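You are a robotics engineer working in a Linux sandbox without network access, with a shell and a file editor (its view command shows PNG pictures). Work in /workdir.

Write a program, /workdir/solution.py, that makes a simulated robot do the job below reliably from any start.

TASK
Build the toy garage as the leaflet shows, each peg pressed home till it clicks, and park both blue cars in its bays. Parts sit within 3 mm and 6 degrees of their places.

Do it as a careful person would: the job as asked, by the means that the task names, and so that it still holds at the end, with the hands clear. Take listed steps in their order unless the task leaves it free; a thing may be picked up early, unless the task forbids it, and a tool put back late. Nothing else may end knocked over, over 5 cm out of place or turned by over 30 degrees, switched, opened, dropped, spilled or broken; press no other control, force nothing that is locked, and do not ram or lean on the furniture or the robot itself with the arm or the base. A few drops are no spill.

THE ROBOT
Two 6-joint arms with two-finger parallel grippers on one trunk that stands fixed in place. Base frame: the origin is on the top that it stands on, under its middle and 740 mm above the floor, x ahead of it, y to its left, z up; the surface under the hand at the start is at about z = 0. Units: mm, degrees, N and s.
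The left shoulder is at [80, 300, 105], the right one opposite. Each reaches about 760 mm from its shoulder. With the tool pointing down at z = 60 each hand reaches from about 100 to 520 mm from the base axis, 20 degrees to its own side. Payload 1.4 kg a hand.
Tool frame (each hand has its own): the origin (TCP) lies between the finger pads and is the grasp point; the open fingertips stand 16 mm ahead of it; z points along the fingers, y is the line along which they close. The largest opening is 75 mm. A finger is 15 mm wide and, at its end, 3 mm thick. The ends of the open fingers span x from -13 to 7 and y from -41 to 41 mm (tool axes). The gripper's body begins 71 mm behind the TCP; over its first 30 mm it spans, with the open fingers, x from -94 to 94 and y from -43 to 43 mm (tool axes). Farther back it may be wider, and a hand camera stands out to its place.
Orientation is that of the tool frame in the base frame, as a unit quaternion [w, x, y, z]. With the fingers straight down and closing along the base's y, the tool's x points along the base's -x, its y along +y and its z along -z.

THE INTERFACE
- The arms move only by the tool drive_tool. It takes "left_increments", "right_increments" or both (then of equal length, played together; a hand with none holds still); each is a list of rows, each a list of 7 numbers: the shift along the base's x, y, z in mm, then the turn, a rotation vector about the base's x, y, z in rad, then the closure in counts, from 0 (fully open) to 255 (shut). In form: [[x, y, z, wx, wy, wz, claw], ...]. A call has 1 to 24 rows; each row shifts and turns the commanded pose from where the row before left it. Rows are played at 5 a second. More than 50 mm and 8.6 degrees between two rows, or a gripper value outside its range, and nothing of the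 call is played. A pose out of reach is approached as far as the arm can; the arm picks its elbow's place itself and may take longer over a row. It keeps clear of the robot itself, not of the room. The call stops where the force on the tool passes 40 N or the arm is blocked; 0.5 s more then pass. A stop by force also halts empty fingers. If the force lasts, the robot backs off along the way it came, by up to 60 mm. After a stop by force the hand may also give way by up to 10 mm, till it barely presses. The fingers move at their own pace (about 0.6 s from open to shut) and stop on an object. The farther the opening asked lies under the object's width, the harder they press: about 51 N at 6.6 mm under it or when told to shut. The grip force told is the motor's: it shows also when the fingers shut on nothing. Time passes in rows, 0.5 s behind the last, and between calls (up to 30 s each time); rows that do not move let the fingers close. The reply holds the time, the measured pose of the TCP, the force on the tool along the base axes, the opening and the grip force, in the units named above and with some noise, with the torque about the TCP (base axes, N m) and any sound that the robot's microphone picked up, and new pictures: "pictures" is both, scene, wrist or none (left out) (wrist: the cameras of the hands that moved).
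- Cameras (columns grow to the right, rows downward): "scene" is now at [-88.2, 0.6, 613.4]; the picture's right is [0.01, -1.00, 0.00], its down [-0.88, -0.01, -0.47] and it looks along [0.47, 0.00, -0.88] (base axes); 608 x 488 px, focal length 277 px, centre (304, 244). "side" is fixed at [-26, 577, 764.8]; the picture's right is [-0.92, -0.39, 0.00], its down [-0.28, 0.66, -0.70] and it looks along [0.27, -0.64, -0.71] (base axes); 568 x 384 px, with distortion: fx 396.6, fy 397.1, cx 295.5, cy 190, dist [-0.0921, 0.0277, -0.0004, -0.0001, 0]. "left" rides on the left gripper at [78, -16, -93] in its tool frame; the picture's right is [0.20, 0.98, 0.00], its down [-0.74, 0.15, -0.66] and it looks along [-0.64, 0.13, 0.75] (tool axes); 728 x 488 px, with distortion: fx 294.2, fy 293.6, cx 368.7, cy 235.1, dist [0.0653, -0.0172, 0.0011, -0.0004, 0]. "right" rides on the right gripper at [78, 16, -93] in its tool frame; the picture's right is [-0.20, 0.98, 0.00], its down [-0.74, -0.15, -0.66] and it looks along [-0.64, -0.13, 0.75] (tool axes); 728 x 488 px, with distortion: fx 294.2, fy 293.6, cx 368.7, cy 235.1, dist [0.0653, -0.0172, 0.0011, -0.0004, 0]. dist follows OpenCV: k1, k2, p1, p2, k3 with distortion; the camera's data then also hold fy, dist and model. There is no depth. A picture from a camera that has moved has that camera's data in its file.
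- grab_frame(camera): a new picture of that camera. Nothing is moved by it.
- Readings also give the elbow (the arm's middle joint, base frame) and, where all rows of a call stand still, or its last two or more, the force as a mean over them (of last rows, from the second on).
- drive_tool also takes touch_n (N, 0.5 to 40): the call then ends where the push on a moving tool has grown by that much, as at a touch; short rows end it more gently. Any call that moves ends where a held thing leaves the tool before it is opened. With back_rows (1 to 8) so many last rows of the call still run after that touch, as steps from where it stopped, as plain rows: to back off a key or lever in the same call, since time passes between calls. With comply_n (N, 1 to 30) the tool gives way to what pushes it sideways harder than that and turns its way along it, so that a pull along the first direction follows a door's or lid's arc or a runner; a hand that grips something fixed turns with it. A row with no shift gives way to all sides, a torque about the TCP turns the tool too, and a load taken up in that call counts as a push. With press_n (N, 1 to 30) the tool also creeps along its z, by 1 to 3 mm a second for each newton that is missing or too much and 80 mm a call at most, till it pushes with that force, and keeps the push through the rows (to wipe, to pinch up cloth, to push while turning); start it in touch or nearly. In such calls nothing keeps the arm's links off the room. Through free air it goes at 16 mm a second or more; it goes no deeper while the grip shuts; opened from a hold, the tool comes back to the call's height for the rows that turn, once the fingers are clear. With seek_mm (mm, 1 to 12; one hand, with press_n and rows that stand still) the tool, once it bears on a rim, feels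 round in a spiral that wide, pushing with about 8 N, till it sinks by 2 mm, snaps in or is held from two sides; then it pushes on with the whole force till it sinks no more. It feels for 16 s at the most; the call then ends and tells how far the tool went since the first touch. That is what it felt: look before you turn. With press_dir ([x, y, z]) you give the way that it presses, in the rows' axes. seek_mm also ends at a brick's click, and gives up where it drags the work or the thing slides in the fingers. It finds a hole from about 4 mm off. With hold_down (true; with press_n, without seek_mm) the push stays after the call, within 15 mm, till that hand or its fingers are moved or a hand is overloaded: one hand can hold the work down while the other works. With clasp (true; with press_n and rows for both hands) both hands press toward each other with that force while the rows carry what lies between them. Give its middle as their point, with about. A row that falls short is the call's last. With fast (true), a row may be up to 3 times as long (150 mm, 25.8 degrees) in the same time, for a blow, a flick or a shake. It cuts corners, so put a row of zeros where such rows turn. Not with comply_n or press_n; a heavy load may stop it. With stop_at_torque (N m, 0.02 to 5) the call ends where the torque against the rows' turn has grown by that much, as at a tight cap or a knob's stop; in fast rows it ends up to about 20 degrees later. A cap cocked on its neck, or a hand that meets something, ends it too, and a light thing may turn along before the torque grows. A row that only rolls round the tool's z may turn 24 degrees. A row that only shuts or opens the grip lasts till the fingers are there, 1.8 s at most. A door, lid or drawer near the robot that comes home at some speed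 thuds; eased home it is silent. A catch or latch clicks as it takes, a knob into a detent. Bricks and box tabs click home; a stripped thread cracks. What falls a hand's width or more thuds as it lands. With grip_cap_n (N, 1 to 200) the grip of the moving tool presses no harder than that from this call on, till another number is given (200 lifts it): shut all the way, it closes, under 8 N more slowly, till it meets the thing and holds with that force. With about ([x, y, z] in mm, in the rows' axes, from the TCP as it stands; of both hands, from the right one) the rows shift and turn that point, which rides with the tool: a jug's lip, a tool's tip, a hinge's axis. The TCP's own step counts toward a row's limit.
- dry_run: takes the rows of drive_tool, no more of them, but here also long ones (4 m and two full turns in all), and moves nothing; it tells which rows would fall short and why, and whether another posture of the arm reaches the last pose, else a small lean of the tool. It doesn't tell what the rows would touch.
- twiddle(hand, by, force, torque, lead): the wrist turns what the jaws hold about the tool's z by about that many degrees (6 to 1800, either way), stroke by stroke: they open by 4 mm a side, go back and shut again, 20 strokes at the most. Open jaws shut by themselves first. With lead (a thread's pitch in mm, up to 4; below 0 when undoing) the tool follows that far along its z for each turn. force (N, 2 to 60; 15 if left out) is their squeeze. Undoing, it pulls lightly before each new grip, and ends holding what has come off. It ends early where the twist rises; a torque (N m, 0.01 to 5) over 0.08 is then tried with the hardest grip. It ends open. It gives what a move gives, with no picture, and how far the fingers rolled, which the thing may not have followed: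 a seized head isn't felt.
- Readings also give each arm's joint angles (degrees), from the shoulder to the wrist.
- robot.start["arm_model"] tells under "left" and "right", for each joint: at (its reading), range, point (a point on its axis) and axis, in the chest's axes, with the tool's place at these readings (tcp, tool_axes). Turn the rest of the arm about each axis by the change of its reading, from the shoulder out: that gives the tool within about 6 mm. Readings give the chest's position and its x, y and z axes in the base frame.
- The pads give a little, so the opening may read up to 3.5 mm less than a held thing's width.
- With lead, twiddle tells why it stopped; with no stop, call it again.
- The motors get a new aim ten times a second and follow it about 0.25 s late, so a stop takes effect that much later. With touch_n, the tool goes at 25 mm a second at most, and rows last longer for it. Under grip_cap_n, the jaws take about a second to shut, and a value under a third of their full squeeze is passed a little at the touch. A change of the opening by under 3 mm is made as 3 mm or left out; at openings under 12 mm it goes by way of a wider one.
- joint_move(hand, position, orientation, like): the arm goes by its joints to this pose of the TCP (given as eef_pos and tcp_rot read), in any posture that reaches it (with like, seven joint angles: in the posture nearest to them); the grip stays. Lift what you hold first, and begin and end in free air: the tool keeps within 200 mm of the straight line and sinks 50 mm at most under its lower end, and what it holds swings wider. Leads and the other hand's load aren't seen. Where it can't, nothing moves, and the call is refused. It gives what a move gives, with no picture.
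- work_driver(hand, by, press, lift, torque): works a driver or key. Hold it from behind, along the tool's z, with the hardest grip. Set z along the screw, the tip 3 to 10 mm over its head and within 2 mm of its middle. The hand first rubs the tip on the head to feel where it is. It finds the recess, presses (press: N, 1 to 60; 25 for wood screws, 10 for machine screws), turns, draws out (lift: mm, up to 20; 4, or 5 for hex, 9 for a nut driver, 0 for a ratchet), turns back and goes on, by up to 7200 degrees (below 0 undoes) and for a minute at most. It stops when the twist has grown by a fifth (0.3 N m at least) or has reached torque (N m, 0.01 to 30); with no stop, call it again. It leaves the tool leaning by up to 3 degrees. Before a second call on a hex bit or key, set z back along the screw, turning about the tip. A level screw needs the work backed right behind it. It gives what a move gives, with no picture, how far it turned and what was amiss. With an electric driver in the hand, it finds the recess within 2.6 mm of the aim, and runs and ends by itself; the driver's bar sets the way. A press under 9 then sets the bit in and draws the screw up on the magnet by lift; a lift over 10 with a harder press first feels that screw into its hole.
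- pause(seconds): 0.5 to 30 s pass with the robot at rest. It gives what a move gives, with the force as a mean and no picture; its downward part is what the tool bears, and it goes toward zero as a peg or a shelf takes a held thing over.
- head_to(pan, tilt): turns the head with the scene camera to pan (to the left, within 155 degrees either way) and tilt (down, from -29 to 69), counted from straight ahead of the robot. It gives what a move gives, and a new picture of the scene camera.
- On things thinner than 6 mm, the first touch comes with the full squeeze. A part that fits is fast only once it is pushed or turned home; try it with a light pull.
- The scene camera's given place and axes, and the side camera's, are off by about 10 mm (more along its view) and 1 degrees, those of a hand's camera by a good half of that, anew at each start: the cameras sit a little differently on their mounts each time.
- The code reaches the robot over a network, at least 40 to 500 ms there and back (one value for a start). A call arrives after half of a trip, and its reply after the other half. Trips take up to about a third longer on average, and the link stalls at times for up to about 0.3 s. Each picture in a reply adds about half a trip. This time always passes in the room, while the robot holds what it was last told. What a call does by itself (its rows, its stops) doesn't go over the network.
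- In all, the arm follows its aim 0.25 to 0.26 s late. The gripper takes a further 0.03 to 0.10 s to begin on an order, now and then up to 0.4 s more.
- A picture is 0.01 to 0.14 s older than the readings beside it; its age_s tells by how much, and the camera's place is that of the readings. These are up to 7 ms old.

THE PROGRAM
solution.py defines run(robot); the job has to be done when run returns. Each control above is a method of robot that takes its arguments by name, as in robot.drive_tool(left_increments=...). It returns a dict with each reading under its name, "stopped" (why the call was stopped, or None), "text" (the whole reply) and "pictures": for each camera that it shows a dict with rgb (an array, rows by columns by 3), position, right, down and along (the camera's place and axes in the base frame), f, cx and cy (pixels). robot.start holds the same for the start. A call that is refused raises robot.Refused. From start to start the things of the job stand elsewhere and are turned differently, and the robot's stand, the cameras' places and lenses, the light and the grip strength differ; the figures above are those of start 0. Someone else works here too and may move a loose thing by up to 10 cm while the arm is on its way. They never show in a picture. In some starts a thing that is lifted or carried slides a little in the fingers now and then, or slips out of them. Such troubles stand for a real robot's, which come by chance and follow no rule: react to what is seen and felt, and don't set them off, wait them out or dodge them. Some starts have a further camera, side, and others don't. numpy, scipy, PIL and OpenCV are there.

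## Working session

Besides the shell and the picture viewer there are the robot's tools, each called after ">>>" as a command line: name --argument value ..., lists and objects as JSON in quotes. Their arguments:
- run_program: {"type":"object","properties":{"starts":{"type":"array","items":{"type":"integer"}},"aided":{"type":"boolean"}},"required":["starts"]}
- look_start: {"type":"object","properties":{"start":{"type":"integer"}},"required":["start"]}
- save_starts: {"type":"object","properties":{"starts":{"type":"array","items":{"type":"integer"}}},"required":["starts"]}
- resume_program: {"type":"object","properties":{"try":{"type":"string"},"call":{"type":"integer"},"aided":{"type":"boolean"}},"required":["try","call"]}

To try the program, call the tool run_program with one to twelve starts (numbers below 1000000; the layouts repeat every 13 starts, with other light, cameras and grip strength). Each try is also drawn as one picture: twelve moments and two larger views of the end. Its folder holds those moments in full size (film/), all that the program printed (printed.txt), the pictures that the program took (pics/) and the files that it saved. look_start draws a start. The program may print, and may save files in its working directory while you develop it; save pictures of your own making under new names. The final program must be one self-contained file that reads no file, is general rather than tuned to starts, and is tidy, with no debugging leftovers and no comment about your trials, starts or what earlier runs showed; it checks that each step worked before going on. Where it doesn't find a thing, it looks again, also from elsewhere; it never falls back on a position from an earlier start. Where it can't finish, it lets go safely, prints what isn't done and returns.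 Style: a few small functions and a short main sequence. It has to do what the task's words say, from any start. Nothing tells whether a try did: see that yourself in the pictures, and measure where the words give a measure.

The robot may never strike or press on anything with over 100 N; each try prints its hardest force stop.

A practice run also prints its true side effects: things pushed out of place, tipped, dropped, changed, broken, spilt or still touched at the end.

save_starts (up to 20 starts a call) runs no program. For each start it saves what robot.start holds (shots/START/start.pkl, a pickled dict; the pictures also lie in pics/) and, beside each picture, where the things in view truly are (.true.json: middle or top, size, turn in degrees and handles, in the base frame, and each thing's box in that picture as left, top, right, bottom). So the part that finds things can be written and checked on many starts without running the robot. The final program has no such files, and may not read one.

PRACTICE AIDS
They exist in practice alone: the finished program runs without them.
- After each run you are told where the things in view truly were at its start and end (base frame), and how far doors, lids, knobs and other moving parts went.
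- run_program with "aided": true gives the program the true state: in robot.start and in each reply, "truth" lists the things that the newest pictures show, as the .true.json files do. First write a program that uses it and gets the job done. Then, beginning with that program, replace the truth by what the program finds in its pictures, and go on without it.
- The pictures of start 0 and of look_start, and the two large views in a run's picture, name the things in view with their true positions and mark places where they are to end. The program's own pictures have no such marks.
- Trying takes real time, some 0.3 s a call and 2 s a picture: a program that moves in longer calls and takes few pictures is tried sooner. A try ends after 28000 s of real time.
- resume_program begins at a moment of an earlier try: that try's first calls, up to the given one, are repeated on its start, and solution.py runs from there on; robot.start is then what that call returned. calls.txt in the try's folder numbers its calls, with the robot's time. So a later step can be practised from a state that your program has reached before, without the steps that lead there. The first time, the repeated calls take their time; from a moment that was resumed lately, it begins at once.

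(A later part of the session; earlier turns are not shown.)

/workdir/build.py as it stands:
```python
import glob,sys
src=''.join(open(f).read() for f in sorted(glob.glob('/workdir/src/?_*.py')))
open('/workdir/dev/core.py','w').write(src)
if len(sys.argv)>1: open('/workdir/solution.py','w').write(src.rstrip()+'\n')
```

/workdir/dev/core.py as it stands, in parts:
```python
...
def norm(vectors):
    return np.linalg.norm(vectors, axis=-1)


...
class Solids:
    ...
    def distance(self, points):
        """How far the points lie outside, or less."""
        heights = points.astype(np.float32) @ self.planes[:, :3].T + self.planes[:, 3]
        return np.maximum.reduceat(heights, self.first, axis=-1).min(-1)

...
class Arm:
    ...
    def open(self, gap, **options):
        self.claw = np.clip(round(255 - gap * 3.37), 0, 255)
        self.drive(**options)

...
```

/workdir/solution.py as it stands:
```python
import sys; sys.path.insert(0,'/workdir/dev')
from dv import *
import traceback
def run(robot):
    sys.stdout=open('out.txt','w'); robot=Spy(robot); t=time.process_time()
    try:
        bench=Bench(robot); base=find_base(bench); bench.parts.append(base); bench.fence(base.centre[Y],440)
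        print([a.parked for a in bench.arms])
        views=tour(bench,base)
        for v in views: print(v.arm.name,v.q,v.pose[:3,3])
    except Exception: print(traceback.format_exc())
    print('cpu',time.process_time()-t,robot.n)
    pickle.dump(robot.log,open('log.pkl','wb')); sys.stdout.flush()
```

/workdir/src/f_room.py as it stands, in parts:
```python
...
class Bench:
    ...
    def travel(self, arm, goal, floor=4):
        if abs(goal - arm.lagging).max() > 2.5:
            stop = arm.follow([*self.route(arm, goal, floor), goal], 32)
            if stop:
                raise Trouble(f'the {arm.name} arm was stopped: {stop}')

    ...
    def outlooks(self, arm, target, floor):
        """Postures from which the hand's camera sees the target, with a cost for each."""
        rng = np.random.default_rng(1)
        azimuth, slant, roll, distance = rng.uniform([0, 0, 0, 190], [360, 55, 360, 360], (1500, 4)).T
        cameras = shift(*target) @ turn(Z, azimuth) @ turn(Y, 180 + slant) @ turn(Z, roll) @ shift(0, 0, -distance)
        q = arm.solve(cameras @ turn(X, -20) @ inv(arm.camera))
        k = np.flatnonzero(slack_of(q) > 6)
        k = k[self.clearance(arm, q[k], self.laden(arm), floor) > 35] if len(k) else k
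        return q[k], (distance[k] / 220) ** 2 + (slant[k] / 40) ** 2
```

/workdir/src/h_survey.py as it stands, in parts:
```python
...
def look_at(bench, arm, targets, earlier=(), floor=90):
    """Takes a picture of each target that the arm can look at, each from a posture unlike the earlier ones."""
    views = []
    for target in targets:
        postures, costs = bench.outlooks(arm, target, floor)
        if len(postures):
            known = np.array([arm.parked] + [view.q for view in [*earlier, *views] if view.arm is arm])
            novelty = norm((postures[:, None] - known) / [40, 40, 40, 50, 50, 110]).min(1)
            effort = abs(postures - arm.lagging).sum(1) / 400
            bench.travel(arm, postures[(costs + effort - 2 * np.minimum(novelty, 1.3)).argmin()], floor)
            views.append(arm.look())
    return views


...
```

```bash
cd /workdir; python - <<'E'
p='/workdir/src/h_survey.py'; s=open(p).read()
s=s.replace("""            novelty = norm((postures[:, None] - known) / [40, 40, 40, 50, 50, 110]).min(1)
            effort = abs(postures - arm.lagging).sum(1) / 400
            bench.travel(arm, postures[(costs + effort - 2 * np.minimum(novelty, 1.3)).argmin()], floor)
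""","""            change = postures[:, None] - known
            novelty = np.hypot(norm(change / [90, 60, 60, 60, 35, 130]), change[..., 1:4].sum(-1) / 25).min(1)
            effort = abs(postures - arm.lagging).sum(1) / 600
            bench.travel(arm, postures[(costs + effort - 2 * np.minimum(novelty, 1.3)).argmin()], floor)
""")
open(p,'w').write(s)
p='/workdir/src/f_room.py'; s=open(p).read()
s=s.replace("(distance[k] / 220) ** 2 + (slant[k] / 40) ** 2","(distance[k] / 220) ** 2 + (slant[k] / 45) ** 2").replace("[360, 55, 360, 360]","[360, 48, 360, 360]")
open(p,'w').write(s)
E
python build.py; cd dev; python sim.py
```

```text
0 [np.int64(50), np.int64(-50)] [8, 8] 27 398 1.190124750137329
left [-49.81   5.31 100.7   63.87 -17.28 -97.62] [180.72 -52.44 256.59]
left [-69.96   2.7   96.2   72.36   5.9   36.33] [190.65 136.23 234.54]
left [ -30.16  -35.45  130.63   52.7   -14.15 -102.7 ] [180.06  79.96 281.28]
left [-41.69  20.05  80.78  76.13 -13.29 -94.21] [264.68 -61.9  249.75]
left [ 16.8  -27.04 127.27  78.35 -20.13 -86.77] [256.95 212.75 255.32]
left [-10.08 -28.36 124.32  78.77  11.51  86.36] [213.32 407.76 248.17]
left [-20.6   13.33  92.61  76.13  26.33  71.33] [364.1  326.19 263.6 ]
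left [ 26.18  14.97  94.94  78.86 -38.87 -95.58] [442.68 332.88 273.6 ]
right [ 31.92  -9.03 114.4   71.96  19.24  91.19] [202.12 -47.71 256.49]
right [ 72.13  16.56  81.19  77.38  -4.39 -49.19] [224.83 -73.09 236.33]
right [  72.84    5.73   99.35   60.7   -17.69 -105.6 ] [292.95 -14.39 262.58]
right [ 71.87   8.06  95.02  76.15 -16.71 -97.37] [288.62 -48.16 260.57]
right [ 28.99 -36.92 123.68  73.64  -2.26 -21.87] [ 110.63 -310.2   212.24]
right [-58.41 -47.68 132.99  76.74  17.73  73.24] [ 218.45 -294.25  254.82]
right [-23.88  18.9   80.73  78.17  12.02  49.17] [ 375.96 -313.25  246.15]
right [ -2.86 -22.1  123.17  49.92   9.53  88.05] [ 310.44 -179.44  256.97]
1 [np.int64(50), np.int64(0)] [10, 8] 31 492 1.3169965744018555
2 [np.int64(50), np.int64(0)] [10, 8] 29 424 1.2725882530212402
3 [np.int64(50), np.int64(0)] [10, 8] 30 457 1.2759826183319092
4 [np.int64(50), np.int64(0)] [10, 8] 34 514 1.3685293197631836
5 [np.int64(50), np.int64(0)] [10, 8] 30 465 1.37788987159729
6 [np.int64(50), np.int64(0)] [10, 8] 33 488 1.2842128276824951
left [-31.5    6.48  97.81  71.68 -19.55 -78.46] [242.95  23.47 262.59]
left [-53.41   7.85  97.79  55.38  15.75 101.  ] [380.4  100.12 255.51]
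left [-30.25  -4.3  113.16  77.77  25.62  60.95] [265.55 320.03 257.6 ]
left [ 37.22 -24.62 129.96  65.98 -33.26 -84.63] [287.35 293.11 271.64]
left [  -9.39  -29.78  124.     68.43   -4.85 -103.99] [258.96 145.17 258.25]
left [-10.33 -28.88 120.22  78.91  -4.53  95.34] [239.2  386.05 235.1 ]
left [ 74.12   3.07 103.92  78.77 -19.68 -64.28] [254.49 491.32 255.14]
left [ 51.5   22.27  72.54  77.98  15.9  -33.53] [290.56 497.38 211.62]
left [ 24.96  32.56  64.6   78.33  21.77 107.39] [401.22 612.95 261.4 ]
left [  7.01   7.59  99.71  61.5   24.08 101.81] [373.6  481.54 263.8 ]
right [60.82 46.08 42.64 56.91 11.89 92.99] [206.9  236.9  266.49]
right [ 70.02  37.98  49.23  64.84 -10.28 -98.54] [351.57 109.52 276.31]
right [ 47.08   9.05 105.43  29.39  25.06 100.04] [226.85  81.15 267.41]
right [61.7  22.51 80.21 42.76 11.4  93.94] [162.38 170.13 266.71]
right [ 42.67  13.16  90.1   70.51  18.43 102.21] [252.95  58.91 262.49]
right [ 56.58  -5.16 103.83  75.47  -2.93 -64.7 ] [ 257.17 -195.59  242.33]
right [ 59.71  13.71  96.91  64.68 -32.45 -98.11] [355.17 -78.55 261.84]
right [ 48.13  34.2   55.4   77.45 -13.58  82.  ] [284.71 104.09 215.1 ]
7 [np.int64(50), np.int64(-35)] [10, 8] 33 477 1.2969436645507812
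8 [np.int64(50), np.int64(0)] [9, 8] 29 487 1.2235124111175537
9 [np.int64(50), np.int64(-50)] [8, 8] 27 420 1.2545697689056396
10 [np.int64(50), np.int64(0)] [10, 8] 31 481 1.3039295673370361
11 [np.int64(50), np.int64(-50)] [8, 10] 30 446 1.3220891952514648
12 [np.int64(50), np.int64(-50)] [8, 10] 28 403 1.2985007762908936
```

>>> run_program --starts '[0,1,2,3,4,5,6,7,8,9,11,12]'

```text
start 0: the program ran to its end; ended at 107 s after 45 calls; force stops 0; side effects: none; picture: runs/010_start0/film.png
truly, at the start (base frame, mm): garage base middle [253.0, -2.0, 12.0], turned 46.0 degrees; parking deck middle [399.0, 291.0, 25.0], turned -90.0 degrees; mini coupe middle [240.0, -250.0, 17.0], turned -90.0 degrees; mini coupe middle [242.0, -386.0, 17.0], turned -132.0 degrees; fuel pump middle [361.0, -336.0, 12.0], turned -78.0 degrees; fuel pump middle [400.0, -392.0, 27.0], turned -90.0 degrees; pillar middle [465.0, -218.0, 45.0], turned -90.0 degrees; pillar middle [465.0, -276.0, 45.0], turned -90.0 degrees; pillar middle [465.0, -334.0, 45.0], turned -90.0 degrees; pillar middle [465.0, -392.0, 45.0], turned -90.0 degrees; garage ramp middle [254.0, 289.0, 45.0], turned -90.0 degrees; lamp post middle [400.0, -218.0, 38.0], turned -90.0 degrees; lamp post middle [400.0, -276.0, 38.0], turned -90.0 degrees; parking sign middle [330.0, -392.0, 36.0], turned -90.0 degrees; railing middle [328.0, -234.0, 9.0], turned 103.0 degrees; railing middle [294.0, -270.0, 16.0], turned -90.0 degrees
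truly, at the end (base frame, mm): garage base middle [253.0, -2.0, 12.0], turned 46.0 degrees; parking deck middle [399.0, 291.0, 25.0], turned -90.0 degrees; mini coupe middle [240.0, -250.0, 17.0], turned -90.0 degrees; mini coupe middle [242.0, -386.0, 17.0], turned -132.0 degrees; fuel pump middle [361.0, -336.0, 12.0], turned -78.0 degrees; fuel pump middle [400.0, -392.0, 27.0], turned -90.0 degrees; pillar middle [465.0, -218.0, 45.0], turned -90.0 degrees; pillar middle [465.0, -276.0, 45.0], turned -90.0 degrees; pillar middle [465.0, -334.0, 45.0], turned -90.0 degrees; pillar middle [465.0, -392.0, 45.0], turned -90.0 degrees; garage ramp middle [254.0, 289.0, 45.0], turned -90.0 degrees; lamp post middle [400.0, -218.0, 38.0], turned -90.0 degrees; lamp post middle [400.0, -276.0, 38.0], turned -90.0 degrees; parking sign middle [330.0, -392.0, 36.0], turned -90.0 degrees; railing middle [328.0, -234.0, 9.0], turned 103.0 degrees; railing middle [294.0, -270.0, 16.0], turned -90.0 degrees

start 1: the program ran to its end; ended at 103 s after 45 calls; force stops 0; side effects: none; picture: runs/010_start1/film.png
truly, at the start (base frame, mm): garage base middle [321.0, 208.0, 12.0], turned -162.0 degrees; parking deck middle [386.0, 450.0, 25.0], turned -177.0 degrees; mini coupe middle [240.0, -50.0, 17.0], turned -90.0 degrees; mini coupe middle [142.0, -171.0, 13.0], turned 89.0 degrees; fuel pump middle [389.0, -128.0, 12.0], turned 115.0 degrees; fuel pump middle [380.0, 33.0, 11.0], turned -90.0 degrees; pillar middle [465.0, -18.0, 45.0], turned -90.0 degrees; pillar middle [465.0, -76.0, 45.0], turned -90.0 degrees; pillar middle [465.0, -134.0, 45.0], turned -90.0 degrees; pillar middle [465.0, -192.0, 45.0], turned -90.0 degrees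; garage ramp middle [255.0, 489.0, 45.0], turned -90.0 degrees; lamp post middle [400.0, -18.0, 38.0], turned -90.0 degrees; lamp post middle [400.0, -76.0, 38.0], turned -90.0 degrees; parking sign middle [330.0, -192.0, 36.0], turned -90.0 degrees; railing middle [325.0, -41.0, 9.0], turned 12.0 degrees; railing middle [251.0, -164.0, 9.0], turned 155.0 degrees
truly, at the end (base frame, mm): garage base middle [321.0, 208.0, 12.0], turned -162.0 degrees; parking deck middle [386.0, 450.0, 25.0], turned -177.0 degrees; mini coupe middle [240.0, -50.0, 17.0], turned -90.0 degrees; mini coupe middle [142.0, -171.0, 13.0], turned 89.0 degrees; fuel pump middle [389.0, -128.0, 12.0], turned 115.0 degrees; fuel pump middle [380.0, 33.0, 11.0], turned -90.0 degrees; pillar middle [465.0, -18.0, 45.0], turned -90.0 degrees; pillar middle [465.0, -76.0, 45.0], turned -90.0 degrees; pillar middle [465.0, -134.0, 45.0], turned -90.0 degrees; pillar middle [465.0, -192.0, 45.0], turned -90.0 degrees; garage ramp middle [255.0, 489.0, 45.0], turned -90.0 degrees; lamp post middle [400.0, -18.0, 38.0], turned -90.0 degrees; lamp post middle [400.0, -76.0, 38.0], turned -90.0 degrees; parking sign middle [330.0, -192.0, 36.0], turned -90.0 degrees; railing middle [325.0, -41.0, 9.0], turned 12.0 degrees; railing middle [251.0, -164.0, 9.0], turned 155.0 degrees

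start 2: the program ran to its end; ended at 126 s after 47 calls; force stops 0; side effects: none; picture: runs/010_start2/film.png
truly, at the start (base frame, mm): garage base middle [393.0, 190.0, 12.0], turned -98.0 degrees; parking deck middle [400.0, 490.0, 25.0], turned -90.0 degrees; mini coupe middle [240.0, -50.0, 17.0], turned -90.0 degrees; mini coupe middle [263.0, -195.0, 17.0], turned -32.0 degrees; fuel pump middle [385.0, -121.0, 12.0], turned -178.0 degrees; fuel pump middle [412.0, -214.0, 13.0], turned 94.0 degrees; pillar middle [465.0, -18.0, 45.0], turned -90.0 degrees; pillar middle [465.0, -76.0, 45.0], turned -90.0 degrees; pillar middle [465.0, -134.0, 45.0], turned -90.0 degrees; pillar middle [465.0, -192.0, 45.0], turned -90.0 degrees; garage ramp middle [252.0, 516.0, 28.0], turned -77.0 degrees; lamp post middle [400.0, -18.0, 38.0], turned -90.0 degrees; lamp post middle [400.0, -76.0, 38.0], turned -90.0 degrees; parking sign middle [330.0, -192.0, 36.0], turned -90.0 degrees; railing middle [202.0, 40.0, 5.0], turned -1.0 degrees; railing middle [220.0, -126.0, 9.0], turned 100.0 degrees
truly, at the end (base frame, mm): garage base middle [393.0, 190.0, 12.0], turned -98.0 degrees; parking deck middle [400.0, 490.0, 25.0], turned -90.0 degrees; mini coupe middle [240.0, -50.0, 17.0], turned -90.0 degrees; mini coupe middle [263.0, -195.0, 17.0], turned -32.0 degrees; fuel pump middle [385.0, -121.0, 12.0], turned -178.0 degrees; fuel pump middle [412.0, -214.0, 13.0], turned 94.0 degrees; pillar middle [465.0, -18.0, 45.0], turned -90.0 degrees; pillar middle [465.0, -76.0, 45.0], turned -90.0 degrees; pillar middle [465.0, -134.0, 45.0], turned -90.0 degrees; pillar middle [465.0, -192.0, 45.0], turned -90.0 degrees; garage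 ramp middle [252.0, 516.0, 28.0], turned -77.0 degrees; lamp post middle [400.0, -18.0, 38.0], turned -90.0 degrees; lamp post middle [400.0, -76.0, 38.0], turned -90.0 degrees; parking sign middle [330.0, -192.0, 36.0], turned -90.0 degrees; railing middle [202.0, 40.0, 5.0], turned -1.0 degrees; railing middle [220.0, -126.0, 9.0], turned 100.0 degrees

start 3: the program ran to its end; ended at 126 s after 47 calls; force stops 0; side effects: none; picture: runs/010_start3/film.png
truly, at the start (base frame, mm): garage base middle [322.0, 212.0, 12.0], turned -16.0 degrees; parking deck middle [378.0, 489.0, 25.0], turned -90.0 degrees; mini coupe middle [221.0, -19.0, 17.0], turned -102.0 degrees; mini coupe middle [240.0, -155.0, 17.0], turned -90.0 degrees; fuel pump middle [391.0, -142.0, 12.0], turned -166.0 degrees; fuel pump middle [400.0, -192.0, 27.0], turned -90.0 degrees; pillar middle [465.0, -18.0, 45.0], turned -90.0 degrees; pillar middle [465.0, -76.0, 45.0], turned -90.0 degrees; pillar middle [465.0, -134.0, 45.0], turned -90.0 degrees; pillar middle [465.0, -192.0, 45.0], turned -90.0 degrees; garage ramp middle [233.0, 489.0, 45.0], turned -90.0 degrees; lamp post middle [400.0, -18.0, 38.0], turned -90.0 degrees; lamp post middle [400.0, -76.0, 38.0], turned -90.0 degrees; parking sign middle [330.0, -192.0, 36.0], turned -90.0 degrees; railing middle [330.0, -12.0, 9.0], turned 162.0 degrees; railing middle [295.0, -129.0, 9.0], turned 93.0 degrees
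truly, at the end (base frame, mm): garage base middle [322.0, 212.0, 12.0], turned -16.0 degrees; parking deck middle [378.0, 489.0, 25.0], turned -90.0 degrees; mini coupe middle [221.0, -19.0, 17.0], turned -102.0 degrees; mini coupe middle [240.0, -155.0, 17.0], turned -90.0 degrees; fuel pump middle [391.0, -142.0, 12.0], turned -166.0 degrees; fuel pump middle [400.0, -192.0, 27.0], turned -90.0 degrees; pillar middle [465.0, -18.0, 45.0], turned -90.0 degrees; pillar middle [465.0, -76.0, 45.0], turned -90.0 degrees; pillar middle [465.0, -134.0, 45.0], turned -90.0 degrees; pillar middle [465.0, -192.0, 45.0], turned -90.0 degrees; garage ramp middle [233.0, 489.0, 45.0], turned -90.0 degrees; lamp post middle [400.0, -18.0, 38.0], turned -90.0 degrees; lamp post middle [400.0, -76.0, 38.0], turned -90.0 degrees; parking sign middle [330.0, -192.0, 36.0], turned -90.0 degrees; railing middle [330.0, -12.0, 9.0], turned 162.0 degrees; railing middle [295.0, -129.0, 9.0], turned 93.0 degrees

start 4: the program ran to its end; ended at 127 s after 52 calls; force stops 0; side effects: none; picture: runs/010_start4/film.png
truly, at the start (base frame, mm): garage base middle [302.0, 201.0, 12.0], turned -90.0 degrees; parking deck middle [379.0, 479.0, 25.0], turned -90.0 degrees; mini coupe middle [240.0, -50.0, 17.0], turned -90.0 degrees; mini coupe middle [287.0, -126.0, 17.0], turned -93.0 degrees; fuel pump middle [363.0, -5.0, 12.0], turned 68.0 degrees; fuel pump middle [369.0, -116.0, 12.0], turned 88.0 degrees; pillar middle [465.0, -18.0, 45.0], turned -90.0 degrees; pillar middle [465.0, -76.0, 45.0], turned -90.0 degrees; pillar middle [465.0, -134.0, 45.0], turned -90.0 degrees; pillar middle [465.0, -192.0, 45.0], turned -90.0 degrees; garage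 ramp middle [234.0, 479.0, 45.0], turned -90.0 degrees; lamp post middle [400.0, -18.0, 38.0], turned -90.0 degrees; lamp post middle [400.0, -76.0, 38.0], turned -90.0 degrees; parking sign middle [330.0, -192.0, 36.0], turned -90.0 degrees; railing middle [335.0, -96.0, 9.0], turned 85.0 degrees; railing middle [66.0, -144.0, 5.0], turned 70.0 degrees
truly, at the end (base frame, mm): garage base middle [302.0, 201.0, 12.0], turned -90.0 degrees; parking deck middle [379.0, 479.0, 25.0], turned -90.0 degrees; mini coupe middle [240.0, -50.0, 17.0], turned -90.0 degrees; mini coupe middle [287.0, -126.0, 17.0], turned -93.0 degrees; fuel pump middle [363.0, -5.0, 12.0], turned 68.0 degrees; fuel pump middle [369.0, -116.0, 12.0], turned 88.0 degrees; pillar middle [465.0, -18.0, 45.0], turned -90.0 degrees; pillar middle [465.0, -76.0, 45.0], turned -90.0 degrees; pillar middle [465.0, -134.0, 45.0], turned -90.0 degrees; pillar middle [465.0, -192.0, 45.0], turned -90.0 degrees; garage ramp middle [234.0, 479.0, 45.0], turned -90.0 degrees; lamp post middle [400.0, -18.0, 38.0], turned -90.0 degrees; lamp post middle [400.0, -76.0, 38.0], turned -90.0 degrees; parking sign middle [330.0, -192.0, 36.0], turned -90.0 degrees; railing middle [335.0, -96.0, 9.0], turned 85.0 degrees; railing middle [66.0, -144.0, 5.0], turned 70.0 degrees

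start 5: the program ran to its end; ended at 155 s after 51 calls; force stops 0; side effects: none; picture: runs/010_start5/film.png
truly, at the start (base frame, mm): garage base middle [311.0, 198.0, 12.0], turned -176.0 degrees; parking deck middle [384.0, 490.0, 25.0], turned 83.0 degrees; mini coupe middle [240.0, -50.0, 17.0], turned -90.0 degrees; mini coupe middle [246.0, -187.0, 17.0], turned 11.0 degrees; fuel pump middle [277.0, 41.0, 8.0], turned -106.0 degrees; fuel pump middle [315.0, -155.0, 12.0], turned -86.0 degrees; pillar middle [465.0, -18.0, 45.0], turned -90.0 degrees; pillar middle [465.0, -76.0, 45.0], turned -90.0 degrees; pillar middle [465.0, -134.0, 45.0], turned -90.0 degrees; pillar middle [465.0, -192.0, 45.0], turned -90.0 degrees; garage ramp middle [228.0, 510.0, 45.0], turned -85.0 degrees; lamp post middle [400.0, -18.0, 38.0], turned -90.0 degrees; lamp post middle [400.0, -76.0, 38.0], turned -90.0 degrees; parking sign middle [330.0, -192.0, 36.0], turned -90.0 degrees; railing middle [342.0, -70.0, 16.0], turned -90.0 degrees; railing middle [294.0, -70.0, 16.0], turned -90.0 degrees
truly, at the end (base frame, mm): garage base middle [311.0, 198.0, 12.0], turned -176.0 degrees; parking deck middle [384.0, 490.0, 25.0], turned 83.0 degrees; mini coupe middle [240.0, -50.0, 17.0], turned -90.0 degrees; mini coupe middle [246.0, -187.0, 17.0], turned 11.0 degrees; fuel pump middle [277.0, 41.0, 8.0], turned -106.0 degrees; fuel pump middle [315.0, -155.0, 12.0], turned -86.0 degrees; pillar middle [465.0, -18.0, 45.0], turned -90.0 degrees; pillar middle [465.0, -76.0, 45.0], turned -90.0 degrees; pillar middle [465.0, -134.0, 45.0], turned -90.0 degrees; pillar middle [465.0, -192.0, 45.0], turned -90.0 degrees; garage ramp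 middle [228.0, 510.0, 45.0], turned -85.0 degrees; lamp post middle [400.0, -18.0, 38.0], turned -90.0 degrees; lamp post middle [400.0, -76.0, 38.0], turned -90.0 degrees; parking sign middle [330.0, -192.0, 36.0], turned -90.0 degrees; railing middle [342.0, -70.0, 16.0], turned -90.0 degrees; railing middle [294.0, -70.0, 16.0], turned -90.0 degrees

start 6: the program ran to its end; ended at 127 s after 51 calls; force stops 0; side effects: none; picture: runs/010_start6/film.png
truly, at the start (base frame, mm): garage base middle [297.0, 262.0, 12.0], turned -95.0 degrees; parking deck middle [354.0, 547.0, 25.0], turned -7.0 degrees; mini coupe middle [190.0, 0.0, 17.0], turned -90.0 degrees; mini coupe middle [0.0, -114.0, 13.0], turned 8.0 degrees; fuel pump middle [266.0, 52.0, 12.0], turned -81.0 degrees; fuel pump middle [350.0, -142.0, 27.0], turned -90.0 degrees; pillar middle [415.0, 32.0, 45.0], turned -90.0 degrees; pillar middle [415.0, -26.0, 45.0], turned -90.0 degrees; pillar middle [415.0, -84.0, 45.0], turned -90.0 degrees; pillar middle [415.0, -142.0, 45.0], turned -90.0 degrees; garage ramp middle [198.0, 586.0, 28.0], turned -87.0 degrees; lamp post middle [350.0, 32.0, 38.0], turned -90.0 degrees; lamp post middle [350.0, -26.0, 38.0], turned -90.0 degrees; parking sign middle [280.0, -142.0, 36.0], turned -90.0 degrees; railing middle [367.0, 101.0, 5.0], turned 14.0 degrees; railing middle [202.0, -107.0, 9.0], turned 114.0 degrees
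truly, at the end (base frame, mm): garage base middle [297.0, 262.0, 12.0], turned -95.0 degrees; parking deck middle [354.0, 547.0, 25.0], turned -7.0 degrees; mini coupe middle [190.0, 0.0, 17.0], turned -90.0 degrees; mini coupe middle [0.0, -114.0, 13.0], turned 8.0 degrees; fuel pump middle [266.0, 52.0, 12.0], turned -81.0 degrees; fuel pump middle [350.0, -142.0, 27.0], turned -90.0 degrees; pillar middle [415.0, 32.0, 45.0], turned -90.0 degrees; pillar middle [415.0, -26.0, 45.0], turned -90.0 degrees; pillar middle [415.0, -84.0, 45.0], turned -90.0 degrees; pillar middle [415.0, -142.0, 45.0], turned -90.0 degrees; garage ramp middle [198.0, 586.0, 28.0], turned -87.0 degrees; lamp post middle [350.0, 32.0, 38.0], turned -90.0 degrees; lamp post middle [350.0, -26.0, 38.0], turned -90.0 degrees; parking sign middle [280.0, -142.0, 36.0], turned -90.0 degrees; railing middle [367.0, 101.0, 5.0], turned 14.0 degrees; railing middle [202.0, -107.0, 9.0], turned 114.0 degrees

start 7: the program ran to its end; ended at 125 s after 51 calls; force stops 0; side effects: none; picture: runs/010_start7/film.png
truly, at the start (base frame, mm): garage base middle [241.0, 129.0, 12.0], turned -177.0 degrees; parking deck middle [383.0, 416.0, 25.0], turned -83.0 degrees; mini coupe middle [240.0, -100.0, 17.0], turned -90.0 degrees; mini coupe middle [174.0, -176.0, 13.0], turned -86.0 degrees; fuel pump middle [380.0, -167.0, 12.0], turned 173.0 degrees; fuel pump middle [372.0, -245.0, 12.0], turned 180.0 degrees; pillar middle [465.0, -68.0, 45.0], turned -90.0 degrees; pillar middle [465.0, -126.0, 45.0], turned -90.0 degrees; pillar middle [465.0, -184.0, 45.0], turned -90.0 degrees; pillar middle [465.0, -242.0, 45.0], turned -90.0 degrees; garage ramp middle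 [239.0, 396.0, 45.0], turned -83.0 degrees; lamp post middle [400.0, -68.0, 38.0], turned -90.0 degrees; lamp post middle [400.0, -126.0, 38.0], turned -90.0 degrees; parking sign middle [330.0, -242.0, 36.0], turned -90.0 degrees; railing middle [348.0, -209.0, 9.0], turned -2.0 degrees; railing middle [294.0, -120.0, 16.0], turned -90.0 degrees
truly, at the end (base frame, mm): garage base middle [241.0, 129.0, 12.0], turned -177.0 degrees; parking deck middle [383.0, 416.0, 25.0], turned -83.0 degrees; mini coupe middle [240.0, -100.0, 17.0], turned -90.0 degrees; mini coupe middle [174.0, -176.0, 13.0], turned -86.0 degrees; fuel pump middle [380.0, -167.0, 12.0], turned 173.0 degrees; fuel pump middle [372.0, -245.0, 12.0], turned 180.0 degrees; pillar middle [465.0, -68.0, 45.0], turned -90.0 degrees; pillar middle [465.0, -126.0, 45.0], turned -90.0 degrees; pillar middle [465.0, -184.0, 45.0], turned -90.0 degrees; pillar middle [465.0, -242.0, 45.0], turned -90.0 degrees; garage ramp middle [239.0, 396.0, 45.0], turned -83.0 degrees; lamp post middle [400.0, -68.0, 38.0], turned -90.0 degrees; lamp post middle [400.0, -126.0, 38.0], turned -90.0 degrees; parking sign middle [330.0, -242.0, 36.0], turned -90.0 degrees; railing middle [348.0, -209.0, 9.0], turned -2.0 degrees; railing middle [294.0, -120.0, 16.0], turned -90.0 degrees

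start 8: the program ran to its end; ended at 113 s after 46 calls; force stops 0; side effects: none; picture: runs/010_start8/film.png
truly, at the start (base frame, mm): garage base middle [297.0, 231.0, 12.0], turned 161.0 degrees; parking deck middle [400.0, 490.0, 25.0], turned -90.0 degrees; mini coupe middle [240.0, -50.0, 17.0], turned -90.0 degrees; mini coupe middle [240.0, -155.0, 17.0], turned -90.0 degrees; fuel pump middle [334.0, -131.0, 12.0], turned 97.0 degrees; fuel pump middle [424.0, 52.0, 8.0], turned -132.0 degrees; pillar middle [465.0, -18.0, 45.0], turned -90.0 degrees; pillar middle [465.0, -76.0, 45.0], turned -90.0 degrees; pillar middle [465.0, -134.0, 45.0], turned -90.0 degrees; pillar middle [465.0, -192.0, 45.0], turned -90.0 degrees; garage ramp middle [260.0, 473.0, 28.0], turned 74.0 degrees; lamp post middle [400.0, -18.0, 38.0], turned -90.0 degrees; lamp post middle [400.0, -76.0, 38.0], turned -90.0 degrees; parking sign middle [330.0, -192.0, 36.0], turned -90.0 degrees; railing middle [199.0, 54.0, 5.0], turned -1.0 degrees; railing middle [142.0, -156.0, 5.0], turned 138.0 degrees
truly, at the end (base frame, mm): garage base middle [297.0, 231.0, 12.0], turned 161.0 degrees; parking deck middle [400.0, 490.0, 25.0], turned -90.0 degrees; mini coupe middle [240.0, -50.0, 17.0], turned -90.0 degrees; mini coupe middle [240.0, -155.0, 17.0], turned -90.0 degrees; fuel pump middle [334.0, -131.0, 12.0], turned 97.0 degrees; fuel pump middle [424.0, 52.0, 8.0], turned -132.0 degrees; pillar middle [465.0, -18.0, 45.0], turned -90.0 degrees; pillar middle [465.0, -76.0, 45.0], turned -90.0 degrees; pillar middle [465.0, -134.0, 45.0], turned -90.0 degrees; pillar middle [465.0, -192.0, 45.0], turned -90.0 degrees; garage ramp middle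 [260.0, 473.0, 28.0], turned 74.0 degrees; lamp post middle [400.0, -18.0, 38.0], turned -90.0 degrees; lamp post middle [400.0, -76.0, 38.0], turned -90.0 degrees; parking sign middle [330.0, -192.0, 36.0], turned -90.0 degrees; railing middle [199.0, 54.0, 5.0], turned -1.0 degrees; railing middle [142.0, -156.0, 5.0], turned 138.0 degrees

start 9: the program ran to its end; ended at 106 s after 43 calls; force stops 0; side effects: none; picture: runs/010_start9/film.png
truly, at the start (base frame, mm): garage base middle [220.0, -85.0, 12.0], turned -166.0 degrees; parking deck middle [372.0, 169.0, 25.0], turned -93.0 degrees; mini coupe middle [234.0, -312.0, 17.0], turned -151.0 degrees; mini coupe middle [240.0, -455.0, 17.0], turned -90.0 degrees; fuel pump middle [400.0, -434.0, 27.0], turned -90.0 degrees; fuel pump middle [383.0, -481.0, 12.0], turned 35.0 degrees; pillar middle [465.0, -318.0, 45.0], turned -90.0 degrees; pillar middle [465.0, -376.0, 45.0], turned -90.0 degrees; pillar middle [465.0, -434.0, 45.0], turned -90.0 degrees; pillar middle [465.0, -492.0, 45.0], turned -90.0 degrees; garage ramp middle [227.0, 176.0, 45.0], turned -93.0 degrees; lamp post middle [400.0, -318.0, 38.0], turned -90.0 degrees; lamp post middle [400.0, -376.0, 38.0], turned -90.0 degrees; parking sign middle [330.0, -492.0, 36.0], turned -90.0 degrees; railing middle [320.0, -429.0, 9.0], turned -123.0 degrees; railing middle [126.0, -441.0, 5.0], turned 49.0 degrees
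truly, at the end (base frame, mm): garage base middle [220.0, -85.0, 12.0], turned -166.0 degrees; parking deck middle [372.0, 169.0, 25.0], turned -93.0 degrees; mini coupe middle [234.0, -312.0, 17.0], turned -151.0 degrees; mini coupe middle [240.0, -455.0, 17.0], turned -90.0 degrees; fuel pump middle [400.0, -434.0, 27.0], turned -90.0 degrees; fuel pump middle [383.0, -481.0, 12.0], turned 35.0 degrees; pillar middle [465.0, -318.0, 45.0], turned -90.0 degrees; pillar middle [465.0, -376.0, 45.0], turned -90.0 degrees; pillar middle [465.0, -434.0, 45.0], turned -90.0 degrees; pillar middle [465.0, -492.0, 45.0], turned -90.0 degrees; garage ramp middle [227.0, 176.0, 45.0], turned -93.0 degrees; lamp post middle [400.0, -318.0, 38.0], turned -90.0 degrees; lamp post middle [400.0, -376.0, 38.0], turned -90.0 degrees; parking sign middle [330.0, -492.0, 36.0], turned -90.0 degrees; railing middle [320.0, -429.0, 9.0], turned -123.0 degrees; railing middle [126.0, -441.0, 5.0], turned 49.0 degrees

start 11: the program ran to its end; ended at 128 s after 48 calls; force stops 0; side effects: none; picture: runs/010_start11/film.png
truly, at the start (base frame, mm): garage base middle [265.0, -189.0, 12.0], turned 82.0 degrees; parking deck middle [400.0, 90.0, 25.0], turned -90.0 degrees; mini coupe middle [240.0, -450.0, 17.0], turned -90.0 degrees; mini coupe middle [46.0, -577.0, 13.0], turned -137.0 degrees; fuel pump middle [260.0, -362.0, 8.0], turned 91.0 degrees; fuel pump middle [362.0, -535.0, 12.0], turned 145.0 degrees; pillar middle [465.0, -418.0, 45.0], turned -90.0 degrees; pillar middle [465.0, -476.0, 45.0], turned -90.0 degrees; pillar middle [465.0, -534.0, 45.0], turned -90.0 degrees; pillar middle [465.0, -592.0, 45.0], turned -90.0 degrees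; garage ramp middle [243.0, 96.0, 28.0], turned -89.0 degrees; lamp post middle [400.0, -418.0, 38.0], turned -90.0 degrees; lamp post middle [400.0, -476.0, 38.0], turned -90.0 degrees; parking sign middle [330.0, -592.0, 36.0], turned -90.0 degrees; railing middle [360.0, -440.0, 9.0], turned 100.0 degrees; railing middle [127.0, -459.0, 5.0], turned -47.0 degrees
truly, at the end (base frame, mm): garage base middle [265.0, -189.0, 12.0], turned 82.0 degrees; parking deck middle [400.0, 90.0, 25.0], turned -90.0 degrees; mini coupe middle [240.0, -450.0, 17.0], turned -90.0 degrees; mini coupe middle [46.0, -577.0, 13.0], turned -137.0 degrees; fuel pump middle [260.0, -362.0, 8.0], turned 91.0 degrees; fuel pump middle [362.0, -535.0, 12.0], turned 145.0 degrees; pillar middle [465.0, -418.0, 45.0], turned -90.0 degrees; pillar middle [465.0, -476.0, 45.0], turned -90.0 degrees; pillar middle [465.0, -534.0, 45.0], turned -90.0 degrees; pillar middle [465.0, -592.0, 45.0], turned -90.0 degrees; garage ramp middle [243.0, 96.0, 28.0], turned -89.0 degrees; lamp post middle [400.0, -418.0, 38.0], turned -90.0 degrees; lamp post middle [400.0, -476.0, 38.0], turned -90.0 degrees; parking sign middle [330.0, -592.0, 36.0], turned -90.0 degrees; railing middle [360.0, -440.0, 9.0], turned 100.0 degrees; railing middle [127.0, -459.0, 5.0], turned -47.0 degrees

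start 12: the program ran to its end; ended at 108 s after 46 calls; force stops 0; side effects: none; picture: runs/010_start12/film.png
truly, at the start (base frame, mm): garage base middle [308.0, -191.0, 12.0], turned -149.0 degrees; parking deck middle [400.0, 90.0, 25.0], turned -90.0 degrees; mini coupe middle [240.0, -450.0, 17.0], turned -90.0 degrees; mini coupe middle [70.0, -558.0, 13.0], turned 90.0 degrees; fuel pump middle [414.0, -522.0, 12.0], turned 8.0 degrees; fuel pump middle [351.0, -556.0, 12.0], turned 98.0 degrees; pillar middle [465.0, -418.0, 45.0], turned -90.0 degrees; pillar middle [465.0, -476.0, 45.0], turned -90.0 degrees; pillar middle [465.0, -534.0, 45.0], turned -90.0 degrees; pillar middle [465.0, -592.0, 45.0], turned -90.0 degrees; garage ramp middle [255.0, 89.0, 45.0], turned -90.0 degrees; lamp post middle [400.0, -418.0, 38.0], turned -90.0 degrees; lamp post middle [400.0, -476.0, 38.0], turned -90.0 degrees; parking sign middle [330.0, -592.0, 36.0], turned -90.0 degrees; railing middle [342.0, -470.0, 16.0], turned -90.0 degrees; railing middle [227.0, -518.0, 9.0], turned -70.0 degrees
truly, at the end (base frame, mm): garage base middle [308.0, -191.0, 12.0], turned -149.0 degrees; parking deck middle [400.0, 90.0, 25.0], turned -90.0 degrees; mini coupe middle [240.0, -450.0, 17.0], turned -90.0 degrees; mini coupe middle [70.0, -558.0, 13.0], turned 90.0 degrees; fuel pump middle [414.0, -522.0, 12.0], turned 8.0 degrees; fuel pump middle [351.0, -556.0, 12.0], turned 98.0 degrees; pillar middle [465.0, -418.0, 45.0], turned -90.0 degrees; pillar middle [465.0, -476.0, 45.0], turned -90.0 degrees; pillar middle [465.0, -534.0, 45.0], turned -90.0 degrees; pillar middle [465.0, -592.0, 45.0], turned -90.0 degrees; garage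 ramp middle [255.0, 89.0, 45.0], turned -90.0 degrees; lamp post middle [400.0, -418.0, 38.0], turned -90.0 degrees; lamp post middle [400.0, -476.0, 38.0], turned -90.0 degrees; parking sign middle [330.0, -592.0, 36.0], turned -90.0 degrees; railing middle [342.0, -470.0, 16.0], turned -90.0 degrees; railing middle [227.0, -518.0, 9.0], turned -70.0 degrees
```

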